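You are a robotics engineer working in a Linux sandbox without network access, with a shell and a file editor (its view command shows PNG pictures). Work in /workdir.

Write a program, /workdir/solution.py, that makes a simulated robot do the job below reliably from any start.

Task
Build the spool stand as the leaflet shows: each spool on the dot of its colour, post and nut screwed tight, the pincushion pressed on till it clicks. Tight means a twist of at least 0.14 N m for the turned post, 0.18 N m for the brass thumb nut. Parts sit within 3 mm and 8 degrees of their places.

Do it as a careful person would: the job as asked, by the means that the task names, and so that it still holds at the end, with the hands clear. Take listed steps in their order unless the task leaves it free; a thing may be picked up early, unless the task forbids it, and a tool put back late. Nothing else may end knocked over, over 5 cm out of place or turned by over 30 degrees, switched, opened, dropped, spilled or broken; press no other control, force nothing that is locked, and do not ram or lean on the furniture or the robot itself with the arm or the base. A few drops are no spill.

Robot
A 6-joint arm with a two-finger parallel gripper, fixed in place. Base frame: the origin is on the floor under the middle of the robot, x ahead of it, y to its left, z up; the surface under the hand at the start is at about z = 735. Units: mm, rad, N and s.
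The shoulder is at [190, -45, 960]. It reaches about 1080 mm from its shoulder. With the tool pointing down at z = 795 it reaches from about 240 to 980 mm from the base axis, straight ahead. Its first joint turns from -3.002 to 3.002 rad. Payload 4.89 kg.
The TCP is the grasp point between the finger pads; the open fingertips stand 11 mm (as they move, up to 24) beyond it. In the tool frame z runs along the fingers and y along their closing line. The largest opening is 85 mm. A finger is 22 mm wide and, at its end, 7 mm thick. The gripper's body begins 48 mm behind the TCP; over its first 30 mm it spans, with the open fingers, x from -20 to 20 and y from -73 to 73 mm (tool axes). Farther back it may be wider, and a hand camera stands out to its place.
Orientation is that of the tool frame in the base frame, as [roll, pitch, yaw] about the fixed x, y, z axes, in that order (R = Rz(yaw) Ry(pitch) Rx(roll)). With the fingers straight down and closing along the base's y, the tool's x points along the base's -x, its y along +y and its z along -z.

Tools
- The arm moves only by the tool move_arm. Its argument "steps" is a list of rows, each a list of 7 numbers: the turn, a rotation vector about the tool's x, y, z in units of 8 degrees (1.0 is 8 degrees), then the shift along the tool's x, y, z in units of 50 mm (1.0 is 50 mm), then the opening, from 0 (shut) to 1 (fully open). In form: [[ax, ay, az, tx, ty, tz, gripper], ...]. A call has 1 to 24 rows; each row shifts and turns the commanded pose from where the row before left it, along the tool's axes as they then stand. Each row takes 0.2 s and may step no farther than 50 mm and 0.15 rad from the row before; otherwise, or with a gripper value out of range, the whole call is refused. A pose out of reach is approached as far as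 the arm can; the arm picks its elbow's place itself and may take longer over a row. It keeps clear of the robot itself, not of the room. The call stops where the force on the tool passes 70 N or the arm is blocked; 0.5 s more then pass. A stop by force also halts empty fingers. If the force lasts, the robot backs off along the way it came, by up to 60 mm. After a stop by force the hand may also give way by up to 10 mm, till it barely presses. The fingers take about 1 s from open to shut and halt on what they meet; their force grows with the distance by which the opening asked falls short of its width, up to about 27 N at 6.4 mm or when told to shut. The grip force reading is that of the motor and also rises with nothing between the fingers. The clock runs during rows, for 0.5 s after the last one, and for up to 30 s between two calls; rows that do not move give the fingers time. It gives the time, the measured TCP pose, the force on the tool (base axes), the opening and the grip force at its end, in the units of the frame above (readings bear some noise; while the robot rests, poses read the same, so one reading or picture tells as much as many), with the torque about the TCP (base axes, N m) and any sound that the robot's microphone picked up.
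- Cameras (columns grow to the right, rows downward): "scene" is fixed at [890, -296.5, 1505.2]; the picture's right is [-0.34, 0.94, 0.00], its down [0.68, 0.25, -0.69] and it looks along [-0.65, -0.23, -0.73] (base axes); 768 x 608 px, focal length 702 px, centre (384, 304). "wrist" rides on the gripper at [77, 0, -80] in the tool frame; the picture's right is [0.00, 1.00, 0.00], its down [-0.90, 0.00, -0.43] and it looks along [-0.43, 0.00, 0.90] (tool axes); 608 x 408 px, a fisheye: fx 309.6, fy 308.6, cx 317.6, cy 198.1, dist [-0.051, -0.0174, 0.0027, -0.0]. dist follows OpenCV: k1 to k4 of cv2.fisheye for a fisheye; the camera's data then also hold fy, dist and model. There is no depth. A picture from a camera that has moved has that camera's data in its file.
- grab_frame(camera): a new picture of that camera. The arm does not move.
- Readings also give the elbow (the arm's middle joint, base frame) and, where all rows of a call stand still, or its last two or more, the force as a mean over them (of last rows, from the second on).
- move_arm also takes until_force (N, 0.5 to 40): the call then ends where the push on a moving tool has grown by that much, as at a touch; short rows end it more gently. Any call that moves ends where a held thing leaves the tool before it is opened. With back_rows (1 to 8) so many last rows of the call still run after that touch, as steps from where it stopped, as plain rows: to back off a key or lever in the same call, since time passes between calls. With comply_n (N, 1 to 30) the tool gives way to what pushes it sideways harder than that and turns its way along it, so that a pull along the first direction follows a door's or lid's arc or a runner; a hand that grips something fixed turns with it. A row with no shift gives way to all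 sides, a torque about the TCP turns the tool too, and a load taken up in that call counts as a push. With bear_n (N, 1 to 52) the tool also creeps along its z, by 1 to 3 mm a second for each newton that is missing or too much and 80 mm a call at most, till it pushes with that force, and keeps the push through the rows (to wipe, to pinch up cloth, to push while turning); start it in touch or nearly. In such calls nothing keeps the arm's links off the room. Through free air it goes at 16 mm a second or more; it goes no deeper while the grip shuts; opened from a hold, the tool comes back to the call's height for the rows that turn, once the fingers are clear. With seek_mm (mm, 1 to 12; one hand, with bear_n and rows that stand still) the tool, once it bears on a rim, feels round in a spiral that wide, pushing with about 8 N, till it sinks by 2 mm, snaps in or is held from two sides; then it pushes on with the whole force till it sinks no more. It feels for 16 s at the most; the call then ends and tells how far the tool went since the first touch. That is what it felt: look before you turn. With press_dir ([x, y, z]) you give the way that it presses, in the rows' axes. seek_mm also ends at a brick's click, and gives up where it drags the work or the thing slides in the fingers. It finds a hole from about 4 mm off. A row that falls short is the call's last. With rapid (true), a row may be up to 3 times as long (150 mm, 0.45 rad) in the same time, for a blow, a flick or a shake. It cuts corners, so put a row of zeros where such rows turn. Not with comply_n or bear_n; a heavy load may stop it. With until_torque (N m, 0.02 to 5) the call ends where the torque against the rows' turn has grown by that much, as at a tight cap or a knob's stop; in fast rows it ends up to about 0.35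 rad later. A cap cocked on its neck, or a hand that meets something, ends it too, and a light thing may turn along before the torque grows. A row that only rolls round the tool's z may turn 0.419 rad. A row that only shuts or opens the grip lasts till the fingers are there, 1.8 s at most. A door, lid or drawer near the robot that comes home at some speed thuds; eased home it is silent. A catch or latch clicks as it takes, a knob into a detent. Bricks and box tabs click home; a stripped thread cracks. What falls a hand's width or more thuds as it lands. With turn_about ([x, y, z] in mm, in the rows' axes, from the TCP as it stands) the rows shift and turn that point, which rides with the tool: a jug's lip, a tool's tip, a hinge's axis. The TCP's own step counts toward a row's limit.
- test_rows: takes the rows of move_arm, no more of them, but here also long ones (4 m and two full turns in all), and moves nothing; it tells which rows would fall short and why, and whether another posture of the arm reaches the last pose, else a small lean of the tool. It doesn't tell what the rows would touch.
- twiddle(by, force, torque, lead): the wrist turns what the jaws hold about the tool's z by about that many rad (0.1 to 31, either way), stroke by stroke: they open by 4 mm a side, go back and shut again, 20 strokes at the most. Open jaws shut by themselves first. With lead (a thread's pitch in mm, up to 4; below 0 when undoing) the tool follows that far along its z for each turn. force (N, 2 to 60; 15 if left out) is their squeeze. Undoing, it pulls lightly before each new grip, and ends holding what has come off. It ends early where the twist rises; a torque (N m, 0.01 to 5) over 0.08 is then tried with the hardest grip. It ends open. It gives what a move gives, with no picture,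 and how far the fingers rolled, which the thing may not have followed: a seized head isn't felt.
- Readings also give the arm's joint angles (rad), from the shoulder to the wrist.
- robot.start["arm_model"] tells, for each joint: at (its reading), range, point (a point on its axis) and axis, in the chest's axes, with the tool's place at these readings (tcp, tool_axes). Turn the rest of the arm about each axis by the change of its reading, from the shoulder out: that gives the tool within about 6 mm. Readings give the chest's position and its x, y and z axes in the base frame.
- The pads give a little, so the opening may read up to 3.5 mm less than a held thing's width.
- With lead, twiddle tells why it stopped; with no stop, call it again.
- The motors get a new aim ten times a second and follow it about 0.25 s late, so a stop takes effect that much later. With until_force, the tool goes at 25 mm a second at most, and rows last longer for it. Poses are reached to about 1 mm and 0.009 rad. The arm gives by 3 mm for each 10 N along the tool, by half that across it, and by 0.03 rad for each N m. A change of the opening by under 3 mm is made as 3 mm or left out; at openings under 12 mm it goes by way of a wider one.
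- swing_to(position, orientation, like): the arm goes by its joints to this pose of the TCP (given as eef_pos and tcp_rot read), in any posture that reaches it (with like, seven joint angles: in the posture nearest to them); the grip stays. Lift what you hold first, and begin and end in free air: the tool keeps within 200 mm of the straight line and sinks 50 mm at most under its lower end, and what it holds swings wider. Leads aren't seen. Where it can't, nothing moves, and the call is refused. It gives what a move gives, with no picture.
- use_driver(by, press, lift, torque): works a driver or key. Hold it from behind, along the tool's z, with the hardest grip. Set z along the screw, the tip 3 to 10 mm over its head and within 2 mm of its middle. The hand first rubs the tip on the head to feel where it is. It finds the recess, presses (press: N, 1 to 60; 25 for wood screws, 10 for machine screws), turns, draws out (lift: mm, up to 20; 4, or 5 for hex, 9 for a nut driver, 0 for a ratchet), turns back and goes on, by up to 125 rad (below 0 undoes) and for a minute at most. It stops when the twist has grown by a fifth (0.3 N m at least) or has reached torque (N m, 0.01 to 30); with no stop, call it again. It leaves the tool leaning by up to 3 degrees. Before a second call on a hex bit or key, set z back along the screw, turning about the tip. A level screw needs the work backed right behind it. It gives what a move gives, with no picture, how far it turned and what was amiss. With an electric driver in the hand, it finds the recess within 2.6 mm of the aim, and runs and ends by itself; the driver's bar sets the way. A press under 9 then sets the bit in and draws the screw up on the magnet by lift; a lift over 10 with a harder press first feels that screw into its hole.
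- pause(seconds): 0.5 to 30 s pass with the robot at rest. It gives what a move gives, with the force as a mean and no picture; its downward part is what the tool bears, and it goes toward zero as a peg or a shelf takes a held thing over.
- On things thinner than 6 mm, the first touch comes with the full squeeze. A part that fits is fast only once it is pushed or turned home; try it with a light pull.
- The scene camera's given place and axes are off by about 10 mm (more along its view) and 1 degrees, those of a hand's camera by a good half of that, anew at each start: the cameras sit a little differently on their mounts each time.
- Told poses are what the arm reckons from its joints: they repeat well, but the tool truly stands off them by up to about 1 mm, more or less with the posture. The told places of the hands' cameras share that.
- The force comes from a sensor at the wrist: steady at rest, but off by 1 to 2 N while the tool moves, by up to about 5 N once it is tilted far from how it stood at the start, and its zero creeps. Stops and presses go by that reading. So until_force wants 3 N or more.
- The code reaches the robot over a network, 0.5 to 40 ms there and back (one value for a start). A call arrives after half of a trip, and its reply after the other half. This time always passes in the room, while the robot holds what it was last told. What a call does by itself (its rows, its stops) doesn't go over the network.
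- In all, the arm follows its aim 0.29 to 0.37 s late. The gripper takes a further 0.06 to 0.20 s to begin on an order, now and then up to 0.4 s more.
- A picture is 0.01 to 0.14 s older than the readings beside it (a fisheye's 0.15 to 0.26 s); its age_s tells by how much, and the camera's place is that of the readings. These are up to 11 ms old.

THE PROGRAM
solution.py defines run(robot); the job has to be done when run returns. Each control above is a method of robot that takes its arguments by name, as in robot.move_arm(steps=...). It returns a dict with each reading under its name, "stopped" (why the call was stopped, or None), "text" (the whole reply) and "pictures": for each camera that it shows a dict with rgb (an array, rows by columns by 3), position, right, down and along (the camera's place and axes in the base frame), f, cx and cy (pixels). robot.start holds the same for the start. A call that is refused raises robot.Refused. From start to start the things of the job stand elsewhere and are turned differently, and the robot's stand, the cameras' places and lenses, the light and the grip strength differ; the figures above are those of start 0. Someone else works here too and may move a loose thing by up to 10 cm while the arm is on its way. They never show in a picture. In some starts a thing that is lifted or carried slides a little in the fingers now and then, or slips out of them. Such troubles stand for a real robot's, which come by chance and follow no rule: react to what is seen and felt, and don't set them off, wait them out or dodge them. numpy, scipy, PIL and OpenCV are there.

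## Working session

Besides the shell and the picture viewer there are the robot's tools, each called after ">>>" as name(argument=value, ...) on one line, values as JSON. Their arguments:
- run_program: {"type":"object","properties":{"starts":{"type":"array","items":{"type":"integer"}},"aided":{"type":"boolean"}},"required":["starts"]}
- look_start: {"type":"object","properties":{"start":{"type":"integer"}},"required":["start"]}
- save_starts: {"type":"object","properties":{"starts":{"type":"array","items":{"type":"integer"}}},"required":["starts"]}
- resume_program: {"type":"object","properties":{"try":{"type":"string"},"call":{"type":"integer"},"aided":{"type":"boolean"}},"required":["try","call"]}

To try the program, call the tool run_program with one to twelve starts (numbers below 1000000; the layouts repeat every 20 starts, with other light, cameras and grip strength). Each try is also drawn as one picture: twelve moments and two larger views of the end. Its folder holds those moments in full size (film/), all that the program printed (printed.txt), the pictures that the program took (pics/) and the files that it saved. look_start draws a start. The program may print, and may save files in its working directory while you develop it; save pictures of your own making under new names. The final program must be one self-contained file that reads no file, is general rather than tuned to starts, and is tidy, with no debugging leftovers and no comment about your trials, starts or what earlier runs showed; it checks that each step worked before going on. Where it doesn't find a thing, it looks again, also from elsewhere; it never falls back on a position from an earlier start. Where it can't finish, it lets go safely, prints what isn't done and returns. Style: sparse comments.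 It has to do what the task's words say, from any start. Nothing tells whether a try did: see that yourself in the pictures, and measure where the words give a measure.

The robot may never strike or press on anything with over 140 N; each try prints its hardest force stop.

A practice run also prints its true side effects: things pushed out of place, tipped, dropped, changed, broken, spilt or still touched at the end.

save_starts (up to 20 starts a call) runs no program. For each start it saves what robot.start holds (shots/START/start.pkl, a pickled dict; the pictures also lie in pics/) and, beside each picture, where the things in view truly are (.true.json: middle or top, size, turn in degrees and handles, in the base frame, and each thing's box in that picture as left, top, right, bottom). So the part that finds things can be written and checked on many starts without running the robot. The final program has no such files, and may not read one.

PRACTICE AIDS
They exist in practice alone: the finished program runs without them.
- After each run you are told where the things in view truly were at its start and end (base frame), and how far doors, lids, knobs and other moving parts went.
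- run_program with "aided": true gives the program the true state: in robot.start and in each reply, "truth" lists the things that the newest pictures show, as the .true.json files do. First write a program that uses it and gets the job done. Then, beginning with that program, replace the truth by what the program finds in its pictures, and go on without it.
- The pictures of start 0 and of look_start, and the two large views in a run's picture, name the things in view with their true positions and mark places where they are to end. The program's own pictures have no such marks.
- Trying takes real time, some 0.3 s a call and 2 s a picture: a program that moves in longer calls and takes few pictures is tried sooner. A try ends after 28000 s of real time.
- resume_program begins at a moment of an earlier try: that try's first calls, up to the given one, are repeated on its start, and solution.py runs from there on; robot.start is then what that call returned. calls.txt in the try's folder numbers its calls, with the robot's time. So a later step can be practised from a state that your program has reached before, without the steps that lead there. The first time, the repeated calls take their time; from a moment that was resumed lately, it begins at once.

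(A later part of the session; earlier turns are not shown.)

```bash
cd /workdir && cat src/i_room.py
```

```text
# ---------------------------------------------------------------- planning

YAWS = np.arange(-17, 9) * PI / 12
TABLE_SPAN, SURE = 440.0, 0.33
# Where a standing part is gripped: at which height, and how far the fingertips reach past it.
GRIPS = {POST: (75, 12), NUT: (24, 12), TIER: (17, 6.5), BOBBIN: (7, 5), THIMBLE: (14, 8),
         CUSHION: (10, 7.5), **dict.fromkeys(SPOOLS, (28, 11.5))}
LYING_GRIPS = {POST: 55, NUT: 23, BOBBIN: 6, THIMBLE: 11, **dict.fromkeys(SPOOLS, 22)}
REVERSIBLE = {BOBBIN, *SPOOLS}


def grip_width(shape):
    return 2 * float(shape.girth(GRIPS[shape][0]))


def upright_tilt(held):
    """The hand's tilt at which the held part stands upright."""
    return np.arctan2(held.axis[0], -held.axis[2])


def pose_holding(held, base, yaw, tilt):
    return pose_of(base - hand_axes(yaw, tilt) @ held.base, yaw, tilt)


def kept_above(pose, level, *openings):
    """The pose, raised if the fingers would touch a surface at this level."""
    fingers = np.concatenate([cloud for opening in openings for cloud in finger_points(opening, 50)])
    return raised(pose, max(level + 2 - pose[2] - (fingers @ hand_axes(*pose[3:])[2]).min(), 0))


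class Room:
    """What stands on the table, and which hand poses keep clear of it."""

    def __init__(self, arm, stand, views):
        self.arm, self.stand = arm, stand
        self.level = stand.centre[2] - FOOT_TOP
        self.loose, self.sure, self.refuted = [], set(), []
        self.take_stock(views, stand.centre, TABLE_SPAN)
        self.ground = Ground(views, stand.centre, self.level, self.bodies())

    def bodies(self, without=None):
        return self.stand.bodies() + [body for body in self.loose if body is not without]

    def obstacles(self, without=None):
        pins = [Body(cylinder(TIER_RING + 2, 25), body.base) for body in self.loose
                if body.shape is TIER and body is not without]
        return self.bodies(without) + self.stand.bare_pins() + pins

    def missing(self, shape):
        return (sum(slot.shape is shape and not slot.filled for slot in self.stand.slots)
                - sum(body.shape is shape for body in self.loose))

    def plausible(self, score, body):
        refuted = any(other.shape is body.shape and norm(other.middle - body.middle) < 5
                      for other in self.refuted)
        return (score > (SURE if refuted else 0.17)
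                and all(other.distance(body.middle) > 5 for other in self.bodies()))

    def note(self, body, sure=True):
        self.loose.append(body)
        if sure:
            self.sure.add(body)

    def take_stock(self, views, centre, span, level=None):
        """Brings the list of loose parts up to date with the pictures."""
        for body in list(self.loose):
            seen = best_views(views, body.middle, 4)
            if (len(seen) > 1 and norm((body.middle - centre)[:2]) < span
                    and locate(body, seen, 4, others=self.bodies(body))[0] < 0.08):
                self.loose.remove(body)
        for shape in sorted(GRIPS, key=lambda shape: -shape.size):
            fits = []
            for lying in (True, False) if shape in (POST, NUT) else (False, True):
                sure = sum(fit[0] > SURE and self.plausible(*fit) for fit in fits)
                if sure < self.missing(shape) and (shape in LYING_GRIPS or not lying):
                    fits += search(shape, lying, views, level or self.level, centre, span,
                                   self.bodies())
            for score, body in sorted(fits, key=lambda fit: -fit[0]):
                if self.missing(shape) > 0 and self.plausible(score, body):
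                    self.note(body, score > SURE)

    def gaps(self, pose, opening, obstacles, held=None):
        """How far the arm stays from the table, the things that belong there, and each obstacle."""
        balls = hand_balls(round(opening))
        if held:
            balls = np.r_[balls, held.balls()]
        points, radii = pose[:3] + balls[:, :3] @ hand_axes(*pose[3:]).T, balls[:, 3]
        pivots = self.arm.posture(pose)
        if pivots is not None:
            links = np.linspace(pivots[2:-1], pivots[3:], 6).reshape(-1, 3)
            points, radii = np.r_[points, links], np.r_[radii, np.full(len(links), 58)]
        gaps = [(points[:, 2] - radii).min() - self.level,
                (self.ground.distance(points) - radii).min()]
        for body in obstacles:
            near = norm(points - body.middle) - radii < body.shape.size + 30
            if near.any():
                gaps.append((body.distance(points[near]) - radii[near]).min())
        return np.array(gaps)

    def crowding(self, pose, opening, obstacles, rise=50):
        """A cost for coming straight down to this pose: 0 with room all round."""
        above = raised(pose, rise)
        if self.arm.posture(pose) is None or self.arm.posture(above) is None:
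            return np.inf
        gaps = np.r_[self.gaps(pose, opening, obstacles), self.gaps(above, opening, obstacles)[2:]]
        return ((np.maximum(10 - gaps[1:], 0) ** 2).sum()
                + 100 * np.clip(1.5 - gaps, 0, None).sum())

    def level_under(self, body):
        return body.middle[2] - body.shape.radius if body.lying else body.base[2]

    def grasps(self, body):
        """Ways to take the part: (penalty, (yaw, tilt, roll), height of the grip, bite)."""
        shape = body.shape
        if not body.lying:
            return [(100 * abs(tilt), (yaw, tilt, 0), *GRIPS[shape])
                    for yaw in YAWS for tilt in (0, 0.3, -0.3)]
        height, toward = LYING_GRIPS[shape], np.arctan2(body.axis[1], body.axis[0])
        ends = (0, 1) if shape in REVERSIBLE else (0,)
        # Taken at a slant, a lying part can be stood up; taken otherwise it is only moved.
        slant = PI / 4 if shape in (POST, NUT) else 1.0
        heights = (height, 35, 72, 20) if shape is POST else (height,)
        leans = (0, 0), (0.4, 0), (-0.4, 0), (0.8, 0), (0, 0.33), (0, -0.33)
        return ([(0, (toward + k * PI, slant, 0), height, 6.5) for k in range(-3, 3) if k % 2 in ends]
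                + [(150 + 50 * abs(tilt) + 150 * abs(roll) + 2 * abs(h - height),
                    (toward + k * PI, tilt, roll), h, 8)
                   for k in range(-2, 3) for tilt, roll in leans for h in heights])

    def best_grasp(self, body):
        """The cheapest way to take the part: (cost, pose, opening)."""
        obstacles, width = self.obstacles(body), grip_width(body.shape)
        best = (np.inf, None, None)
        for penalty, angles, height, bite in sorted(self.grasps(body)):
            place = body.at(height) - hand_axes(*angles)[:, 2] * (fingertip(width) - bite)
            for spare in (16, 9):
                cost = penalty + 2 * abs(angles[0] - self.arm.pose[3]) + 6 * (16 - spare)
                if cost < best[0]:
                    pose = kept_above(pose_of(place, *angles), self.level_under(body),
                                      width, width + spare)
                    cost += self.crowding(pose, width + spare, obstacles)
                if cost < best[0]:
                    best = (cost, pose, width + spare)
        return best

    def best_placing(self, slot, held, yaws):
        """The yaw for putting the part on: clear of the rest, with the camera on the outside."""
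        obstacles, inward = self.obstacles(), self.stand.direction(slot) + PI

        def cost(yaw):
            pose = pose_holding(held, self.stand.point(slot, slot.rest), yaw, upright_tilt(held))
            view = 30 * (1 - np.cos(yaw - inward)) if slot.ring else 3 * abs(yaw + 1.2)
            return view + self.crowding(pose, grip_width(slot.shape) + 10, obstacles, 70)

        return min((cost(yaw), yaw) for yaw in yaws)

    def free_place(self, held, tilt):
        """A pose for putting the held part down on bare table, where it is easy to take again."""
        shape, obstacles = held.shape, self.obstacles()
        spots = self.stand.centre - FOOT_TOP * UP + lattice(FLAT, 320, 20)
        space = np.min([self.ground.room(spots) - 25]
                       + [body.distance(spots + 10 * UP) for body in obstacles], 0)
        worth = np.minimum(space, shape.size + 45) - 0.04 * norm(spots - self.arm.place)
        best = (np.inf, None)
        for _ in range(6):
            spot, lack = spots[worth.argmax()], -3 * worth.max()
            worth[norm(spots - spot) < 50] = -np.inf
            for yaw in YAWS[::2]:
                axis = hand_axes(yaw, tilt) @ held.axis
                body = resting(shape, spot, self.level,
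                               np.arctan2(axis[1], axis[0]) if abs(axis[2]) < 0.5 else None)
                pose = kept_above(pose_holding(held, body.base, yaw, tilt), self.level,
                                  self.arm.width)
                cost = (lack + 3 * abs(yaw - self.arm.pose[3])
                        + self.crowding(pose, self.arm.width + 14, obstacles))
                if cost < best[0] and body.lying:
                    cost += self.best_grasp(body)[0]
                if cost < best[0]:
                    best = (cost, pose, body)
        if best[1] is None:
            raise Trouble("there is no free place on the table")
        return best[1:]

    def route(self, goal, opening, held):
        """Poses from above the hand to above the goal, high enough to pass over everything."""
        start, obstacles = self.arm.pose, self.obstacles()
        change = goal - start
        count = int(max(norm(change[:2]) / 30, norm(change[3:]) / 0.125)) + 2
        path = np.linspace(start, goal, count)
        for pose in path:
            while (self.gaps(pose, opening, obstacles, held).min() < 20
                   and pose[2] < self.level + 360):
                pose[2] += 10
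        steps = np.abs(np.arange(count)[:, None] - np.arange(count))
        heights = (path[:, 2] - 25 * np.maximum(steps - 1, 0)).max(1)
        path[:, 2] = np.minimum(np.maximum.accumulate(heights),
                                np.maximum.accumulate(heights[::-1])[::-1])
        return path
```

```bash
cd /workdir && cat src/j_job.py
```

```text
# ---------------------------------------------------------------- the job

SURVEY = [(-260, 120), (-260, -100), (0, -100), (240, -100), (240, 120), (0, 120)]
CALIBRATION = [(-1.57, 0.6), (-3.6, 0), (-2.1, -0.35), (-0.5, 0), (1.1, 0.1)]
PECKS = [(0, 0), (1.3, 0), (-1.3, 0), (0, 1.3), (0, -1.3), (2.4, 0), (-2.4, 0)]
TWISTS = {POST: (0.28, 0.17), NUT: (0.31, 0.22)}  # N m: aimed for, and the least accepted
HOVER, PITCH = 55.0, 1.25


class Job:
    def __init__(self, robot):
        self.robot, self.arm = robot, Arm(robot)
        self.mount, self.tint = np.zeros(6), None
        self.stand = self.room = self.held = self.last_seen = None
        place, axes = View(robot.start["pictures"]["wrist"]).told
        self.camera = (place - self.arm.place) @ self.arm.axes, self.arm.axes.T @ axes

    # Moving

    def move(self, *goals, **options):
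        """Returns whether a touch ended the move, if it was to feel for one."""
        stop = self.arm.move(*goals, **options)
        self.check_hold(stop)
        if stop and ("until_force" not in options or "reach" in stop):
            raise Trouble(f"the arm stopped: {stop}")
        return bool(stop)

    def check_hold(self, stop=None):
        if self.held and ("left the tool" in (stop or "")
                          or self.arm.width < grip_width(self.held.shape) - 7):
            name, self.held, self.last_seen = self.held.shape.name, None, self.arm.place
            raise Trouble(f"the {name} slipped out")

    def travel(self, goal):
        if self.room is None:
            return self.move(goal)
        opening = self.arm.width if self.held else max(self.arm.width, self.arm.opening)
        path = self.room.route(goal, opening, self.held)
        for leg in path[:1], path[1:], [goal]:
            if np.abs(np.array(leg) - self.arm.pose).max() > 1e-6:
                self.move(*leg)

    def rise(self, height):
        self.move(raised(self.arm.pose, height), step=20)

    def release(self):
        self.held = None
        self.arm.grip(self.arm.width + 11)

    # Looking

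    def look(self):
        self.arm.wait()
        self.check_hold()
        view = View(self.robot.grab_frame(camera="wrist")["pictures"]["wrist"], self.mount)
        axes = view.told[1] @ self.camera[1].T
        self.arm.sync((view.told[0] - axes @ self.camera[0], axes))
        view.mask_hand((self.arm.place, axes), self.arm.width, 12 if self.tint is None else 3)
        if self.tint is not None:
            view.balance(self.tint)
        return view

    def look_from(self, place, yaw, tilt):
        """A picture with the camera at this place, or as near to it as the arm reaches."""
        pose = pose_of(place - hand_axes(yaw, tilt) @ self.camera[0], yaw, tilt)
        for _ in range(12):
            if self.arm.posture(pose) is not None:
                break
            pose[:2] += 0.04 * (self.arm.pivots[0, :2] - pose[:2])
        self.travel(pose)
        return self.look()

    def look_at(self, point, distance, yaw, tilt):
        place = point - distance * hand_axes(yaw, tilt) @ [-0.35, 0, 0.937]
        return self.look_from(place, yaw, tilt)

    def survey(self, centre, yaw=-PI / 2):
        self.arm.opening = 0
        return [self.look_from(np.array([centre[0] + x, centre[1] + y, NOMINAL_TABLE + 395]), yaw, 0.25)
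                for x, y in SURVEY]

    def begin(self):
        """Finds the foot, calibrates the hand's camera on it, and takes stock of the table."""
        views = [View(picture) for picture in self.robot.start["pictures"].values()]
        centre, span = self.arm.place, 700
        for attempt in range(4):
            self.move(pose_of([*self.arm.place[:2], NOMINAL_TABLE + 325], self.arm.pose[3]))
            score, *foot = max(spot_foot(view, centre, span) for view in views)
            if score > 0.6:
                centre = np.array(foot[:2])
            else:
                centre = centre + 0.5 * (self.robot.start["pictures"]["scene"]["position"][:2] - centre[:2])
            views, span = self.survey(centre), 440
            score, *foot = max(spot_foot(view, centre, 120) for view in best_views(
                views, np.r_[centre, NOMINAL_TABLE], 3))
            if score < 0.7:
                continue
            foot = np.insert(foot, 2, NOMINAL_TABLE + FOOT_TOP)
            self.arm.opening = 85
            close = [self.look_at(foot[:3], 200, *angles) for angles in CALIBRATION]
            foot, mount, quality = calibrate(close, foot)
            if quality > 0.5:
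                break
        else:
            raise Trouble("the foot was not found")
        self.mount, self.tint, views = mount, table_tint(close, foot), views + close
        for view in views:
            view.remount(mount)
            view.mask_hand(view.hand, view.opening, 3)
            view.balance(self.tint)
        self.stand = Stand(foot)
        self.room = Room(self.arm, self.stand, views)

    def look_for(self, shape):
        """Searches where the part was last seen, then the whole table, then on the stand."""
        room, centre = self.room, self.stand.centre
        if self.last_seen is not None:
            spot, self.last_seen = np.r_[self.last_seen[:2], room.level], None
            self.travel(raised(self.arm.pose, 30))
            self.arm.opening = 0
            views = [self.look_at(spot, 270, yaw, 0) for yaw in (-2.7, -1.2, 0.3)]
            room.take_stock(views, spot, 150)
        for yaw in -PI / 2, -3.3, 0.2:
            if self.known(shape):
                return
            views = self.survey(centre, yaw)
            room.take_stock(views, centre, TABLE_SPAN)
            if not any(body in room.sure for body in self.known(shape)):
                views += [self.look_at(centre, 260, about, 0.35) for about in (-3.6, -2.1, -0.6, 1)]
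                room.take_stock(views, centre, 130)
                room.take_stock(views, centre, FOOT_RADIUS, centre[2])
                if self.stand.tier.filled:
                    room.take_stock(views, centre, TIER.radius, centre[2] + TIER_SEAT + 7.5)
        if not self.known(shape):
            raise Lost(f"the {shape.name} was not found")

    def known(self, shape):
        return [body for body in self.room.loose if body.shape is shape]

    def confirm(self, body):
        """Measures a loose part anew from close by."""
        view, others = self.look(), self.room.bodies(body)
        trials = [body, body.moved(axes=turn(PI * UP))][:1 + body.lying]
        score, seen = max((locate(trial, [view], 14, FLAT, UP, 0.3 * body.lying, others)
                           for trial in trials), key=lambda fit: fit[0])
        self.room.loose.remove(body)
        if score < (0.16 if body in self.room.sure else 0.27):
            self.room.refuted.append(body)
            self.last_seen = body.middle
            raise Trouble(f"the {body.shape.name} is not where it was")
        self.room.note(seen)
        return seen

    def track(self, view):
        """Follows the held part if it has slid in the fingers. Returns it as it is in the room."""
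        body, views = self.held.carried(*view.hand), [view.unmasked()]
        x, y, z = view.hand[1].T
        free = locate(body, views, 9, np.array([x, z]), y, 0.25)
        slid = locate(body, views, 9, z[None])
        if free[0] > 0.15:
            fit = slid[1] if slid[0] > 0.8 * free[0] else free[1]
            if norm(fit.base - body.base) > 1.0:
                body, self.held = fit, fit.within(*view.hand)
        return body

    def sight(self):
        """Measures the held part and the stand anew."""
        view = self.look()
        others = [self.track(view)] if self.held else []
        if not self.stand.sight(view, others):
            self.find_stand()
            raise Trouble("the stand is not where it was")
        return view

    def find_stand(self):
        stand = self.stand
        views = [self.look_at(stand.centre, 300, yaw, 0.25) for yaw in (-2.4, -0.6)]
        if stand.tier.filled:
            score, tier = locate(stand.body(stand.tier), views, 110)
            if score > 0.2:
                stand.centre[:2] = tier.base[:2]
                stand.sight_pins(views[-1], FIFTH / 2)
        else:
            score, x, y, red = max(spot_foot(view, stand.centre, 190) for view in views)
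            if score > 0.6:
                stand.centre[:2], stand.red = (x, y), red
        for view in views * 2:
            stand.sight(view, [self.held.carried(*view.hand)] if self.held else [])

    # Handling

    def take(self, shape):
        if not self.known(shape):
            self.look_for(shape)
        body = min(self.known(shape), key=lambda b: (b not in self.room.sure, b.lying))
        for measured in range(4):
            _, pose, opening = self.room.best_grasp(body)
            if pose is None:
                raise Lost(f"the {shape.name} is out of reach")
            off = raised(pose, HOVER) - self.arm.pose
            if measured and norm(off[:3]) < 15 and norm(off[3:]) < 0.2 or measured == 3:
                break
            self.arm.opening = opening
            self.travel(raised(pose, HOVER))
            body = self.confirm(body)
        self.arm.opening = opening
        self.move(raised(pose, HOVER - 3))
        if self.move(pose, step=5, until_force=5):
            self.rise(HOVER)
            raise Trouble(f"the hand met something on its way to the {shape.name}")
        self.room.loose.remove(body)
        self.last_seen = body.middle
        if abs(self.arm.grip(0) - grip_width(shape)) > 4.5:
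            self.arm.grip(opening)
            self.rise(HOVER)
            raise Trouble(f"the {shape.name} was not caught")
        view = self.look()
        side = self.arm.axes[:, 1] * [1, 1, 0]
        body = body.moved(side * ((self.arm.place - body.middle) @ self.arm.axes[:, 1]))
        body = locate(body, [view.unmasked()], 3, FLAT, UP, 0.1 * body.lying)[1]
        if shape in REVERSIBLE and body.axis @ self.arm.axes[:, 2] > 0:
            body = Body(shape, body.at(shape.height), -body.axis)
        self.held = body.within(*view.hand)

    def set_down(self):
        """Puts the held part on bare table: standing if the grip allows it, else lying."""
        tilt = upright_tilt(self.held)
        if abs(tilt) > 0.65:
            tilt = wrap(tilt + PI / 2, PI)
        pose, body = self.room.free_place(self.held, tilt)
        self.travel(raised(pose, 20))
        self.move(pose, step=2, until_force=4)
        self.release()
        self.room.note(body)
        self.rise(HOVER)

    def fetch(self, shape):
        """Gets the part into a grip in which it can be held upright."""
        for _ in range(4):
            if not self.held:
                self.take(shape)
            if abs(upright_tilt(self.held)) < (0.95 if shape in TWISTS else 0.45):
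                return
            self.set_down()
        raise Trouble(f"the {shape.name} could not be stood up")

    def depth(self, slot):
        """How far the held part's underside is below the tip of its pin."""
        base = self.held.carried(self.arm.place, self.arm.axes).base
        return self.stand.point(slot, slot.tip)[2] - base[2]

    def insert(self, slot):
        """Lowers the held part over its pin, and lets go only once it has sunk onto it."""
        cost, yaw = self.room.best_placing(slot, self.held, YAWS)
        if cost == np.inf:
            raise Trouble("the stand is out of reach with this grip")

        def pose(height, aside=(0, 0)):
            base = self.stand.point(slot, height) + turn(yaw * UP) @ [*aside, 0]
            return pose_holding(self.held, base, yaw, upright_tilt(self.held))

        # The tier would hide the stand, so it is held to one side for the first look.
        self.travel(pose(slot.tip + 22, (85 * (slot.shape is TIER), 0)))
        self.sight()
        self.move(pose(slot.tip + 22))
        for aside in PECKS:
            self.move(pose(slot.tip + 6, aside), step=5, until_force=5)
            self.sight()
            self.move(pose(slot.tip + 4, aside), step=2)
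            bottom = kept_above(pose(slot.rest - 1.5, aside),
                                self.stand.point(slot, slot.rest)[2] - 1.5, self.arm.width)
            self.move(bottom, step=1, until_force=4)
            self.track(self.look())
            if self.depth(slot) > 0.55 * (slot.tip - slot.rest):
                return
        raise Trouble(f"the {slot.shape.name} did not go onto its pin")

    def seen_at(self, slot, view):
        body = self.stand.body(slot)
        others = [b for b in self.stand.bodies() if norm(b.base - body.base) > 1e-6]
        score, seen = locate(body, [view], 4, others=others)
        return score > 0.15 and norm(seen.base - body.base) < 2.2

    def check(self, slot):
        """Whether the part sits where it should; if in doubt, also as seen from other sides."""
        if self.seen_at(slot, self.sight()):
            return True
        inward = self.stand.direction(slot) + PI
        for yaw in wrap(inward + np.array([0.5, -0.5]) + 1.2) - 1.2:
            self.look_at(self.stand.body(slot).middle, 170, np.clip(yaw, -3.9, 1.5), 0.3)
            if self.seen_at(slot, self.sight()):
                return True
        return False

    def put_on(self, slot):
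        self.insert(slot)
        if slot.shape is CUSHION:
            slot.done = self.press()
        self.release()
        slot.height = slot.seat if slot.done else slot.rest
        self.rise(35)

    def grip_from_above(self, slot, yaw):
        """Brings the open fingers down around a part at the stand's middle."""
        (height, bite), width = GRIPS[slot.shape], grip_width(slot.shape)

        def pose():
            return pose_of(self.stand.point(slot, slot.height + height - bite + fingertip(width)), yaw)

        self.arm.opening = width + 14
        self.travel(raised(pose(), 40))
        self.sight()
        self.move(raised(pose(), 35))
        if self.move(pose(), step=5, until_force=5):
            self.rise(40)
            raise Trouble(f"the hand met the {slot.shape.name}")

    def screw(self, slot):
        middle_yaw = self.arm.reading["joint angles"][0]
        if slot.height > slot.seat:
            self.grip_from_above(slot, middle_yaw)
            for _ in range(6):
                self.arm.reading = self.robot.twiddle(by=31, force=15, torque=0.08, lead=PITCH)
                if self.arm.reading["stopped"]:
                    break
            self.arm.sync()
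            slot.height = slot.seat
            self.rise(40)
        self.grip_from_above(slot, middle_yaw)
        twist = self.tighten(*TWISTS[slot.shape])
        self.rise(40)
        if twist < TWISTS[slot.shape][1]:
            slot.height = slot.seat + 0.5
            raise Trouble(f"the {slot.shape.name} is not tight")

    def twist(self):
        twists = []
        for _ in range(3):
            self.arm.wait()
            twists.append(self.arm.reading["torque"][2])
        return np.mean(twists)

    def tighten(self, aim, least):
        """Turns the part in small steps till it resists enough. Returns the greatest twist."""
        opening, zero, twists = self.arm.opening, self.twist(), [0.0]
        self.arm.grip(0)
        for _ in range(24):
            self.move(self.arm.pose - [0, 0, 0, 0.035, 0, 0])
            twists.append(self.twist() - zero)
            slipping = len(twists) > 12 and least < max(twists) < max(twists[:-10]) + 0.01
            if twists[-1] > aim or slipping:
                break
        self.arm.grip(opening)
        return max(twists)

    def turn_tier(self):
        """Turns the tier on the post till one of its pins points to the red dot."""
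        for _ in range(3):
            self.stand.sight_pins(self.sight(), FIFTH / 2)
            self.stand.twist = wrap(self.stand.twist, FIFTH)
            if abs(self.stand.twist - 0.02) < 0.04:
                return
            self.grip_from_above(self.stand.tier, np.clip(self.arm.pose[3], -2.8, 0.5))
            opening = self.arm.opening
            self.arm.grip(0)
            self.move(self.arm.pose + [0, 0, 0, 0.02 - self.stand.twist, 0, 0])
            self.arm.grip(opening)
            self.rise(40)
        raise Trouble("the upper tier did not turn")

    def press(self):
        """Presses straight down in small steps. Returns whether a click was heard."""
        start, zero = self.arm.reading["eef_pos"][2], self.arm.reading["force"][2]
        clicked, force = False, 0
        while not clicked and force < 54 and self.arm.reading["eef_pos"][2] > start - 6:
            self.move(raised(self.arm.pose, -1.5))
            clicked = any(sound in self.arm.reading["text"] for sound in ("snap", "click"))
            force = self.arm.reading["force"][2] - zero
        self.move(pose_of(self.arm.reading["eef_pos"], *self.arm.pose[3:]))
        return clicked

    def press_with_fingertips(self, slot):
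        top = pose_of(self.stand.point(slot, slot.rest + slot.shape.height + fingertip(0)), -1.2)
        self.arm.opening = 0
        self.travel(raised(top, 15))
        self.move(raised(top, -6), step=1, until_force=4)
        clicked = self.press()
        self.rise(35)
        if not clicked:
            raise Trouble("the pincushion did not click")
        slot.height = slot.seat

    def fill(self, slot):
        if not slot.filled:
            self.fetch(slot.shape)
            self.put_on(slot)
        if not self.check(slot):
            self.last_seen, slot.height, slot.done = self.stand.point(slot, 0), None, False
            raise Trouble(f"the {slot.shape.name} is not on its pin")
        if slot.shape in TWISTS:
            self.screw(slot)
            if not self.check(slot):
                slot.height = slot.rest
                raise Trouble(f"the {slot.shape.name} is not screwed down")
        if slot.shape is TIER:
            self.turn_tier()
        if slot.shape is NUT:
            self.stand.sight_pins(self.sight(), 0.4)
        if slot.shape is CUSHION and not slot.done:
            self.press_with_fingertips(slot)
        slot.done = True

    def build(self):
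        self.begin()
        for slot in self.stand.slots:
            for attempt in range(1, 11):
                try:
                    if self.held and attempt % 3 == 0:
                        self.set_down()
                    self.fill(slot)
                    break
                except Trouble as trouble:
                    print(f"{slot.shape.name}: {trouble}")
            else:
                raise Lost(f"the {slot.shape.name} could not be put in place")

    def withdraw(self):
        """Puts down what the hand still holds and lifts the hand clear."""
        for _ in range(3):
            try:
                if self.held:
                    self.set_down()
                self.travel(pose_of([*self.arm.place[:2], NOMINAL_TABLE + 320], self.arm.pose[3]))
                return
            except Trouble as trouble:
                print(trouble)


def run(robot):
    job = Job(robot)
    try:
        job.build()
    except (Trouble, Lost, robot.Refused) as trouble:
        print(f"Stopping: {trouble}")
    job.withdraw()
    left = [slot.shape.name for slot in job.stand.slots if not slot.done] if job.stand else ["all"]
    print("Not done: " + ", ".join(left) if left else "The spool stand is built.")
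```

```bash
cd /workdir && cat dev/z_debug.py dev/z_resume.py dev/lg.py dev/t_plan.py; ls runs; ls runs/020_start4; grep -v -E "track|stand True" runs/020_start4/printed.txt | head -150
```

```text
# ---- DEBUG
import pickle,time,traceback
np.set_printoptions(precision=1,suppress=True,linewidth=200)
LOG=[];JOB=[None]
def _t(): return f"[{JOB[0].arm.reading['time_s']:.0f}s p{len(LOG)}]"
def _wrap(cls,name,after):
    f=getattr(cls,name)
    def g(self,*a,**k):
        pre=copy.deepcopy((getattr(self,'centre',None),getattr(self,'red',None),getattr(self,'twist',None))) if cls is Stand else getattr(self,'held',None)
        r=f(self,*a,**k);after(self,pre,r,*a,**k);return r
    setattr(cls,name,g)
def _b(b): return None if b is None else (b.shape.name,b.base.copy(),b.axis.copy())
def _look(j,pre,v):
    LOG.append(dict(pic={k:x for k,x in PIC[0].items()},hand=v.hand,w=v.opening,mount=j.mount,tint=j.tint,held=_b(j.held),truth=TRUTH[0],
      stand=j.stand and (j.stand.centre.copy(),j.stand.red,j.stand.twist,[s.height for s in j.stand.slots]),loose=j.room and [_b(b) for b in j.room.loose],t=j.arm.reading['time_s']))
_wrap(Job,'look',_look)
PIC=[None];TRUTH=[None];SC=[]
_locate=locate
def locate(*a,**k):
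    r=_locate(*a,**k);SC.append(r);del SC[:-4];return r
def _true(b):
    c=[(norm(np.array(t['centre'])-b.middle),t) for t in TRUTH[0] or [] if b.shape.name.split()[-1] in t['name'] and 'leaflet' not in t['name']]
    if not c: return ''
    t=min(c,key=lambda x:x[0])[1];return f" err{b.middle-t['centre']} tilt{t['tilt']}"
_wrap(Job,'confirm',lambda j,p,r,b:print(_t(),' confirm',b.shape.name,'%.2f'%max(s[0] for s in SC[-1-b.lying:]),r.middle,'d',r.middle-b.middle,_true(r)))
_wrap(Job,'take',lambda j,p,r,s:print(_t(),'TAKE',s.name,'w',j.arm.width,'%.2f'%SC[-1][0],'held',j.held.base,'tilt %.2f'%upright_tilt(j.held),'pose',j.arm.pose[3:]))
def _tr(j,pre,r,v):
    b=pre.carried(*v.hand);f,s=SC[-2:];d=lambda q:(q.middle-b.middle)@v.hand[1]
    print(_t(),'  track free %.2f'%f[0],d(f[1]),'%.0fdeg'%np.degrees(norm(f[1].axis-b.axis)),'slid %.2f'%s[0],'%.1f'%d(s[1])[2],'CHANGED' if j.held is not pre else '',_true(r))
_wrap(Job,'track',_tr)
_wrap(Stand,'sight',lambda s,p,r,*a:print(_t(),'  stand',r,'%.2f'%getattr(s,'match',0),s.centre,'d',s.centre-p[0],'red %.1f tw %.1f'%(np.degrees(s.red),np.degrees(s.twist))))
_wrap(Job,'depth',lambda j,p,r,s:print(_t(),' depth %.1f of %.1f'%(r,s.tip-s.rest),'F',j.arm.reading['force'],'off',(j.held.carried(j.arm.place,j.arm.axes).base-j.stand.point(s,s.rest))@turn(j.arm.pose[3]*UP)))
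_wrap(Job,'seen_at',lambda j,p,r,s,v:print(_t(),' seen',r,'%.2f'%SC[-1][0],SC[-1][1].base-j.stand.body(s).base,_true(j.stand.body(s))))
_wrap(Job,'twist',lambda j,p,r:print('%.2f'%r,end=' '))
_wrap(Job,'tighten',lambda j,p,r,*a:print(_t(),'TIGHT %.2f'%r))
_wrap(Job,'press',lambda j,p,r,*a:print(_t(),'PRESS',r,PF[0]))
_wrap(Job,'set_down',lambda j,p,r,*a:print(_t(),'SET DOWN',j.room.loose[-1].middle,j.room.loose[-1].axis))
_wrap(Room,'take_stock',lambda r,p,_,*a:print(_t(),'STOCK',' '.join(f"{b.shape.name[:3]}{'' if b in r.sure else '?'}{'_' if b.lying else ''}({b.middle[0]:.0f},{b.middle[1]:.0f})" for b in r.loose)))
PF=[0]
class Spy:
    def __init__(s,r): s.r=r;s.start=r.start;s.Refused=r.Refused
    def __getattr__(s,n):
        def f(**k):
            o=getattr(s.r,n)(**k)
            if n=='grab_frame': PIC[0]=o['pictures']['wrist'];TRUTH[0]=o.get('truth')
            else:
                h=[l for l in o['text'].split('\n') if 'heard' in l]
                if h: print(_t(),'   ',h,o['force']);PF[0]=o['force']
                if n=='twiddle': print(_t(),'twiddle',o['fingers rolled'],o['stopped'],o['eef_pos'])
                elif o['stopped'] and 'by as much as was ask' not in o['stopped']: print(_t(),'   stop:',o['stopped'],o['eef_pos'])
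            return o
        return f
_init=Job.__init__
def _i(s,r): JOB[0]=s;_init(s,r)
Job.__init__=_i
_run=run
def run(robot):
    t0=time.process_time()
    try: _run(Spy(robot))
    except Exception: print(traceback.format_exc())
    finally:
        print('cpu %.0f'%(time.process_time()-t0));pickle.dump(LOG,open('log.pkl','wb'))

def restore(robot,runname,p):
    import glob
    L=pickle.load(open(glob.glob(f'/workdir/runs/{runname}*/log.pkl')[0],'rb'));e=L[p]
    st=pickle.load(open(f"/workdir/shots/{int(glob.glob(f'/workdir/runs/{runname}*')[0].split('start')[-1])%20}/start.pkl",'rb'))
    now=dict(robot.start);robot.start=st;j=Job(robot);robot.start=now
    SH={s.name:s for s in GRIPS};B=lambda t:t and Body(SH[t[0]],t[1],t[2])
    j.camera=((View(e['pic']).told[0]-e['hand'][0])@e['hand'][1],e['hand'][1].T@View(e['pic']).told[1])
    j.mount,j.tint,j.held=e['mount'],e['tint'],B(e['held'])
    c,r,t,h=e['stand'];j.stand=Stand(np.r_[c,r]);j.stand.twist=t
    for sl,x in zip(j.stand.slots,h): sl.height=x;sl.done=x==sl.seat
    V=[]
    for q in L[:11]:
        v=View(q['pic'],j.mount);v.mask_hand(q['hand'],q['w'],3);v.balance(j.tint);V.append(v)
    room=j.room=Room.__new__(Room);room.arm,room.stand=j.arm,j.stand;c0=L[11]['stand'][0];room.level=c0[2]-FOOT_TOP
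    room.loose=[B(b) for b in L[11]['loose']];room.refuted=[]
    room.ground=Ground(V,c0,room.level,room.loose+Stand(np.r_[c0,0]).bodies());room.loose=[B(b) for b in e['loose']];room.sure=set(room.loose)
    j.arm.wait();j.arm.sync();j.arm.opening=0 if j.held else j.arm.width
    return j
from data import *
SH={s.name:s for s in GRIPS}
def B(t): return t and Body(SH[t[0]],t[1],t[2])
def getlog(run):
    return pickle.load(open(glob.glob(f'/workdir/runs/{run}*/log.pkl')[0],'rb'))
def view(L,i):
    e=L[i];k=L[-1];v=View(e['pic'],k['mount']);v.pic=e['pic'];v.mask_hand(e['hand'],e['w'],3);v.balance(k['tint']);return v
def stand(L,i):
    c,r,t,h=L[i]['stand'];s=Stand(np.r_[c,r]);s.twist=t
    for sl,x in zip(s.slots,h): sl.height=x
    return s
def over(L,i,bs,c=None,size=260,k=2.5,bare=False):
    v=view(L,i);c=v.pixel(bs[0].middle if c is None else c).astype(int);o=c-size//2
    im=cv2.resize(cv2.getRectSubPix(v.pic['rgb'][:,:,::-1].copy(),(size,size),(float(o[0]+size/2-.5),float(o[1]+size/2-.5))),None,fx=k,fy=k,interpolation=cv2.INTER_CUBIC)
    for n,b in enumerate([] if bare else bs):
        P,_=b.outline(v.place,3)
        for q in bs:
            if q is not b: P=P[~q.hides(P,v.place)]
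        for p in (v.pixel(P)-o+.5)*k-.5: cv2.circle(im,(int(round(p[0])),int(round(p[1]))),1,(0,255,0) if n==0 else (255,255,0),-1)
    cv2.putText(im,str(i+1),(4,20),0,.7,(255,255,255),2);return im
def show(L,ps,cols=3,**kw):
    ims=[]
    for p in ps:
        i=p-1;j=min(i+1,len(L)-1);h=B(L[i]['held'] or L[j]['held'])
        bs=([h.carried(*L[i]['hand'])] if h else [])+stand(L,j).bodies()[::-1]
        ims.append(over(L,i,bs,**kw))
    mont(ims,'/workdir/dev/a.png',cols)
from data import *
class R: pass
def mkroom(s):
    r=R();r.start=pickle.load(open(f'shots/{s}/start.pkl','rb'));arm=Arm(r)
    V,T=load(s);foot=np.load(f'dev/cal{s}.npy')[:4];room=Room.__new__(Room);room.arm=arm;room.stand=Stand(foot);room.level=foot[2]-FOOT_TOP
    room.loose=bodies(s);room.refuted=[];room.ground=Ground(V[:11],foot,room.level,room.bodies());return room
if __name__=='__main__':
  for s in map(int,sys.argv[1:]):
    room=mkroom(s);t0=time.time();out=[]
    for slot in room.stand.slots:
        b=[b for b in room.loose if b.shape is slot.shape][0]
        c,p,o=room.best_grasp(b)
        if p is None: out.append(f'{slot.shape.name} NONE')
        else:
            g=room.gaps(p,o,room.obstacles(b))
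            room.loose.remove(b);held=b.within(p[:3],hand_axes(*p[3:]))
            c2,y=room.best_placing(slot,held,YAWS) if abs(upright_tilt(held))<.9 else (-1,0)
            if c>45 or c2>(100 if slot.ring==TIER_RING else 40): out.append(f'{slot.shape.name[:6]} c{c:.0f} t{p[4]:.1f} r{p[5]:.1f} g{g[1]:.0f}/{g[2:].min() if len(g)>2 else 99:.0f} p{c2:.0f}')
        slot.height=slot.seat
    print(s,f'{time.time()-t0:.0f}s','; '.join(out))
002_start1
003_start0
004_start0
005_start1
006_start1
007_start1
008_start1
009_start1
010_start1
011_start1
012_start1
013_start1
014_start1
015_start1
016_start1
017_start0
017_start7
018_start1
018_start10
018_start2
018_start3
018_start4
018_start5
018_start6
018_start8
018_start9
019_start11
019_start12
019_start13
019_start14
019_start15
019_start16
019_start17
019_start18
019_start19
020_start4
021_start4
022_start4
calls.txt
film
film.png
log.pkl
pics
printed.txt
solution.py
[41s p11] STOCK pos_(345,-302) upp(149,-396) pin(263,-323) nut_(284,-509) red(566,-502) ora(591,-292) yel(650,-463) gre(629,-528) blu(424,-370) pur(379,-660) thi(191,-559) bob(574,-435) bob(546,-353) bob(437,-638) bob(650,-383)
[77s p12]  confirm post 0.45 [ 345.  -301.9  749.8] d [-0.3  0.1  0. ]  err[-1.   0.1 -0.2] tilt90
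[84s p13] TAKE post w 29.9 0.34 held [38.  -0.8 56.5] tilt -0.79 pose [-1.1  0.8  0. ]
[99s p16]  depth 5.8 of 5.5 F [-1.7, 4.5, -3.5] off [-0.8 -0.2 -0.3]
[102s p17]  seen False 0.40 [-1.2  3.8  0. ]  err[-0.7 -0.9 -1. ] tilt0
[108s p19]  seen True 0.27 [-0.2  0.6  0. ]  err[-0.8 -0.7 -1.2] tilt0
[116s p20] twiddle 18.326 None [400.0, -485.3, 846.3]
[182s p20] twiddle 6.301 the twist at the wrist rose to the torque asked for [399.6, -485.2, 845.3]
0.03 0.17 0.17 0.16 0.18 0.19 0.20 0.21 0.21 0.22 0.32 [280s p21] TIGHT 0.30
[282s p22]  seen True 0.32 [0.1 0.6 0. ]  err[-0.8 -0.8 -1.5] tilt0
[287s p23]  confirm red spool 0.64 [ 565.8 -502.6  754.4] d [-0.3 -0.6  0. ]  err[-1.2 -1.6 -0.6] tilt0
[293s p24] TAKE red spool w 29.7 0.50 held [ 1.1  0.2 40.2] tilt -0.00 pose [-1.6 -0.  -0. ]
[313s p27]  depth 32.2 of 32.1 F [0.3, 0.4, 0.3] off [ 1.  -0.3 -0.1]
[316s p28]  seen True 0.62 [-0.4 -0.6  0. ]  err[ 0.2  0.3 -0.7] tilt0
[322s p29]  confirm orange spool 0.61 [ 590.4 -293.2  754.4] d [-0.3 -0.8  0. ]  err[-0.6 -1.2 -0.6] tilt0
[328s p30] TAKE orange spool w 28.4 0.50 held [ 0.2 -0.1 40.4] tilt -0.00 pose [-1.6 -0.  -0. ]
[349s p33]  depth 32.0 of 32.1 F [0.1, 0.3, 0.3] off [ 0.1 -0.4  0.1]
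[352s p34]  seen True 0.64 [ 1.  -0.7  0. ]  err[-1.2 -0.1 -0.5] tilt0
[358s p35]  confirm yellow spool 0.68 [ 650.  -462.6  754.4] d [0.5 0.3 0. ]  err[ 0.  -0.6 -0.6] tilt0
[365s p36] TAKE yellow spool w 28.4 0.64 held [ 0.4 -0.6 40.4] tilt -0.00 pose [-0.3 -0.  -0. ]
[385s p39]  depth 30.5 of 32.1 F [0.0, 0.1, 0.4] off [-0.1 -0.8  1.6]
[388s p40]  seen True 0.61 [ 0.  -1.2  0. ]  err[-0.2  0.9 -0.8] tilt0
[394s p41]  confirm green spool 0.61 [ 628.6 -528.3  754.4] d [ 0.1 -0.2  0. ]  err[-0.4 -0.3 -0.6] tilt0
[400s p42] TAKE green spool w 29.9 0.54 held [ 0.  -0.5 40.3] tilt -0.00 pose [ 0.8 -0.   0. ]
[426s p45]  depth 31.9 of 32.1 F [0.2, 0.1, 0.7] off [-0.1 -0.4  0.2]
[430s p46]  seen True 0.65 [0.5 0.5 0. ]  err[-0.7 -0.4 -0.8] tilt0
[436s p47]  confirm blue spool 0.64 [ 423.2 -370.1  754.4] d [-0.4 -0.1  0. ]  err[-0.8 -1.1 -0.6] tilt0
[443s p48] TAKE blue spool w 29.9 0.50 held [-0.8 -0.3 40.2] tilt 0.00 pose [-2.4  0.   0. ]
[463s p51]  depth 31.9 of 32.1 F [0.3, 0.1, 0.0] off [ 0.  -0.   0.2]
[467s p52]  seen True 0.65 [0.9 0.  0. ]  err[-1.1 -1.3 -0.7] tilt0
[472s p53]  confirm purple spool 0.60 [ 378.8 -660.   754.4] d [-0.  -0.2  0. ]  err[-1.2 -1.  -0.6] tilt0
[478s p54] TAKE purple spool w 29.3 0.56 held [-0.8 -0.7 40.8] tilt 0.00 pose [-3.7  0.   0. ]
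[499s p57]  depth 32.3 of 32.1 F [0.1, 0.6, 0.5] off [-0.5 -0.1 -0.2]
[503s p58]  seen True 0.60 [1.2 0.6 0. ]  err[-1.  -1.5 -0.6] tilt0
[509s p59]  confirm upper tier 0.62 [ 149.  -397.   746.5] d [ 0.1 -0.5  0. ]  err[-1.  -1.  -0.5] tilt0
[515s p60] TAKE upper tier w 23.1 0.53 held [-0.1 -0.2 34.5] tilt -0.00 pose [-2.1 -0.   0. ]
[536s p63]  depth 35.8 of 35.3 F [-0.2, 1.3, 3.1] off [ 0.4  0.2 -0.5]
[539s p64]  seen True 0.52 [-0.  0.  0.]  err[-0.8 -0.9 -2.4] tilt0
[563s p68]  confirm nut 0.48 [ 283.6 -508.5  748.1] d [0.  0.4 0. ]  err[-0.4 -0.5 -0.9] tilt90
[569s p69] TAKE nut w 27.9 0.41 held [15.5 -0.8 33.9] tilt -0.78 pose [-3.8  0.8  0. ]
[585s p72]  depth -1.7 of 3.8 F [0.6, 5.5, -2.7] off [-0.3 -0.4  5.5]
[591s p74]  depth -0.5 of 3.8 F [0.3, 4.4, -2.3] off [2.1 0.8 4.3]
[597s p76]  depth -0.5 of 3.8 F [1.7, 2.1, -1.7] off [-1.1  0.4  4.3]
[604s p78]  depth 3.8 of 3.8 F [-2.4, 4.0, -1.8] off [0.  0.5 0. ]
[607s p79]  seen True 0.47 [-0.7  0.3  0. ]  err[ 0.1 -1.7 -1.7] tilt0
[616s p80] twiddle 18.326 None [400.5, -485.6, 905.1]
[684s p80] twiddle 15.882 None [399.7, -485.4, 902.6]
[748s p80] twiddle 3.159 the twist at the wrist rose to the torque asked for [399.9, -485.3, 902.2]
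0.05 0.19 0.20 0.21 0.23 0.25 0.25 0.24 0.29 0.25 0.44 [835s p81] TIGHT 0.39
[838s p82]  seen True 0.45 [-0.3 -0.8  0. ]  err[-0.6 -0.8 -1.7] tilt0
[844s p84]  confirm bobbin 0.67 [ 575.  -435.2  740.5] d [ 0.6 -0.1  0. ]  err[-1.  -1.2 -0.5] tilt0
[851s p85] TAKE bobbin w 19.6 0.49 held [ 0.5 -0.4 25.4] tilt 0.00 pose [-1.6  0.   0. ]
[866s p88]  depth 16.5 of 17.2 F [0.4, 0.5, 0.8] off [-0.7  0.3  0.7]
[870s p89]  seen True 0.70 [-0.2  0.2  0. ]  err[-0.4 -1.6 -0.8] tilt0
[875s p90]  confirm bobbin 0.69 [ 546.  -352.6  740.5] d [0.3 0.6 0. ]  err[-1.  -0.6 -0.5] tilt0
[881s p91] TAKE bobbin w 20.5 0.49 held [ 0.1 -0.4 26. ] tilt -0.00 pose [-1.6 -0.  -0. ]
[898s p94]  depth 18.2 of 17.2 F [0.3, 0.4, 2.9] off [-0.4 -0.3 -1. ]
[901s p95]  seen True 0.71 [0.3 0.5 0. ]  err[-0.1 -0.8 -1.1] tilt0
[907s p96]  confirm bobbin 0.62 [ 437.6 -638.7  740.5] d [ 0.3 -0.5  0. ]  err[-0.4 -0.7 -0.5] tilt0
[913s p97] TAKE bobbin w 20.5 0.62 held [ 0.4 -0.3 25.7] tilt -0.00 pose [-0.3 -0.  -0. ]
[929s p100]  depth 16.1 of 17.2 F [0.5, 0.5, 0.5] off [-0.6  0.2  1.1]
[932s p101]  seen True 0.51 [0.2 0.6 0. ]  err[-0.3 -0.5 -1.3] tilt0
[938s p102]  confirm bobbin 0.70 [ 650.9 -382.5  740.5] d [0.5 0.2 0. ]  err[-0.1 -0.5 -0.5] tilt0
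[945s p103] TAKE bobbin w 20.5 0.52 held [-0.2 -0.5 25.7] tilt 0.00 pose [ 1.  0. -0.]
[968s p106]  depth 16.1 of 17.2 F [0.5, -0.2, 0.2] off [-0.1 -0.   1.1]
[971s p107]  seen True 0.38 [-0.4  0.5  0. ]  err[-0.9 -0.8 -1.3] tilt0
[976s p108]  confirm thimble 0.64 [ 191.1 -560.3  746.3] d [ 0.5 -1.1  0. ]  err[ 0.1 -1.3 -0.7] tilt0
[983s p109] TAKE thimble w 17.6 0.48 held [-0.4 -0.2 29.6] tilt 0.00 pose [-3.9  0.  -0. ]
[1000s p112]  depth 17.6 of 17.2 F [-2.8, -0.4, -0.1] off [ 0.3  0.1 -0.4]
[1003s p113]  seen False 0.61 [2.3 0.6 0. ]  err[-2.1 -1.1 -1.4] tilt0
[1008s p115]  seen True 0.66 [1.8 0.5 0. ]  err[-1.4 -1.3 -2.9] tilt0
[1014s p116]  confirm pincushion 0.63 [ 263.7 -325.2  754.1] d [ 1.  -2.5  0. ]  err[-1.3 -1.2  0.1] tilt0
[1021s p117] TAKE pincushion w 46.9 0.52 held [-1.4 -1.3 24.2] tilt 0.00 pose [-2.4  0.  -0. ]
[1034s p120]  depth 0.3 of 9.0 F [0.3, -0.1, 0.3] off [0.4 0.4 8.7]
[1040s p122]  depth 1.9 of 9.0 F [-2.2, -0.9, 0.2] off [ 1.2 -0.5  7.1]
[1047s p124]  depth -0.8 of 9.0 F [0.4, 0.6, 0.3] off [-1.6  0.5  9.8]
[1053s p126]  depth -1.0 of 9.0 F [0.2, 0.2, 0.6] off [ 0.6  2.2 10. ]
[1059s p128]  depth 0.8 of 9.0 F [0.6, -0.4, 0.5] off [ 0.  -1.   8.2]
[1066s p130]  depth 1.5 of 9.0 F [-0.2, 0.5, -0.1] off [ 2.1 -0.6  7.5]
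[1072s p132]  depth -1.0 of 9.0 F [0.2, 0.3, 0.2] off [-2.  -0.3 10. ]
pincushion: the pincushion did not go onto its pin
[1083s p135]  depth 1.0 of 9.0 F [-0.3, -2.6, 0.4] off [ 0.6 -0.3  8. ]
[1090s p137]  depth 1.9 of 9.0 F [-0.3, 0.2, 0.2] off [ 1.7 -0.7  7.1]
[1096s p139]  depth -1.2 of 9.0 F [0.5, 0.4, 0.1] off [-1.1 -0.2 10.2]
[1102s p141]  depth -0.8 of 9.0 F [0.6, 0.7, 0.1] off [0.1 0.9 9.8]
[1109s p143]  depth 1.7 of 9.0 F [1.2, -1.7, 0.2] off [ 0.3 -1.4  7.3]
[1116s p145]  depth 2.0 of 9.0 F [-0.4, 0.7, -0.3] off [ 1.8 -0.5  7. ]
[1122s p147]  depth -0.8 of 9.0 F [0.5, 0.6, 0.1] off [-2.2  0.1  9.8]
pincushion: the pincushion did not go onto its pin
[1132s p147] SET DOWN [ 499.5 -365.9  754.1] [0. 0. 1.]
[1135s p148]  confirm pincushion 0.66 [ 501.2 -363.6  754.1] d [1.8 2.3 0. ]  err[ 0.2 -1.6  0.1] tilt0
[1142s p149] TAKE pincushion w 46.9 0.50 held [-1.3 -0.3 23.6] tilt -0.00 pose [-1.3 -0.   0. ]
[1156s p152]  depth 4.7 of 9.0 F [0.2, 0.9, 0.6] off [0.  0.1 4.3]
[1162s p154]  depth -1.1 of 9.0 F [0.3, 0.8, -0.2] off [ 1.4 -0.2 10.1]
[1169s p156]  depth 4.9 of 9.0 F [0.9, 0.2, 0.1] off [-0.6 -0.   4.1]
[1176s p158]  depth -1.2 of 9.0 F [-1.9, -0.6, 0.3] off [ 0.1  0.6 10.2]
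[1182s p160]  depth -0.8 of 9.0 F [1.1, 0.8, -0.2] off [ 0.1 -1.2  9.8]
[1188s p162]  depth -1.9 of 9.0 F [-0.9, 3.0, 0.7] off [ 1.4  0.5 10.9]
[1194s p164]  depth -2.5 of 9.0 F [2.2, -2.1, 0.4] off [-1.9 -0.7 11.5]
pincushion: the pincushion did not go onto its pin
[1206s p167]  depth 4.8 of 9.0 F [0.3, 0.9, 0.8] off [ 0.5 -0.8  4.2]
[1212s p169]  depth -1.3 of 9.0 F [0.2, 1.0, -0.3] off [ 0.9 -0.3 10.3]
[1218s p171]  depth -0.8 of 9.0 F [1.7, -1.7, 0.4] off [-0.7 -0.3  9.8]
[1225s p173]  depth -0.6 of 9.0 F [-1.9, -0.1, 0.5] off [0.5 0.8 9.6]
[1232s p175]  depth 4.8 of 9.0 F [0.9, -0.2, 0.5] off [-0.3 -0.6  4.2]
[1238s p177]  depth -3.3 of 9.0 F [0.4, 0.6, -0.3] off [ 2.8 -0.  12.3]
[1244s p179]  depth -3.6 of 9.0 F [0.8, 0.4, 0.2] off [-3.  -0.9 12.6]
pincushion: the pincushion did not go onto its pin
[1255s p182]  depth 4.8 of 9.0 F [0.4, 0.5, 0.7] off [-0.  -0.   4.2]
[1262s p184]  depth -0.6 of 9.0 F [0.7, 1.1, 0.1] off [ 0.6 -0.1  9.6]
[1268s p186]  depth -1.5 of 9.0 F [1.8, -2.3, 0.3] off [-1.2 -0.4 10.5]
[1274s p188]  depth -1.5 of 9.0 F [0.1, 0.4, -0.4] off [-0.   0.9 10.5]
[1281s p190]  depth 5.0 of 9.0 F [0.3, 0.3, 0.4] off [-0.1 -0.8  4. ]
[1286s p190]     ['heard: snap'] [3.0, 2.2, 19.9]
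[1288s p190] PRESS True [3.0, 2.2, 19.9]
[1291s p191]  seen False 0.58 [ 1.2 -2.   0. ]  err[-0.5 -0.9 -2. ] tilt0
[1296s p193]  seen True 0.31 [ 0.1 -1.4  0. ]  err[-0.5 -0.7 -2.5] tilt0
The spool stand is built.
cpu 71
```

```bash
cd /workdir && nproc && free -g && df -h /workdir | tail -1 && ls shots | head -30 && cat start0/pics/000_scene.true.json 2>/dev/null | head -c 3000; ls start0/pics
```

```text
2
               total        used        free      shared  buff/cache   available
Mem:               3           0           3           0           0           3
Swap:              0           0           0
/dev/vda        252G  2.6G   79G   4% /
0
1
10
11
12
13
14
15
16
17
18
19
2
3
4
5
6
7
8
9
000_scene.json
000_scene.png
000_wrist.json
000_wrist.png
```

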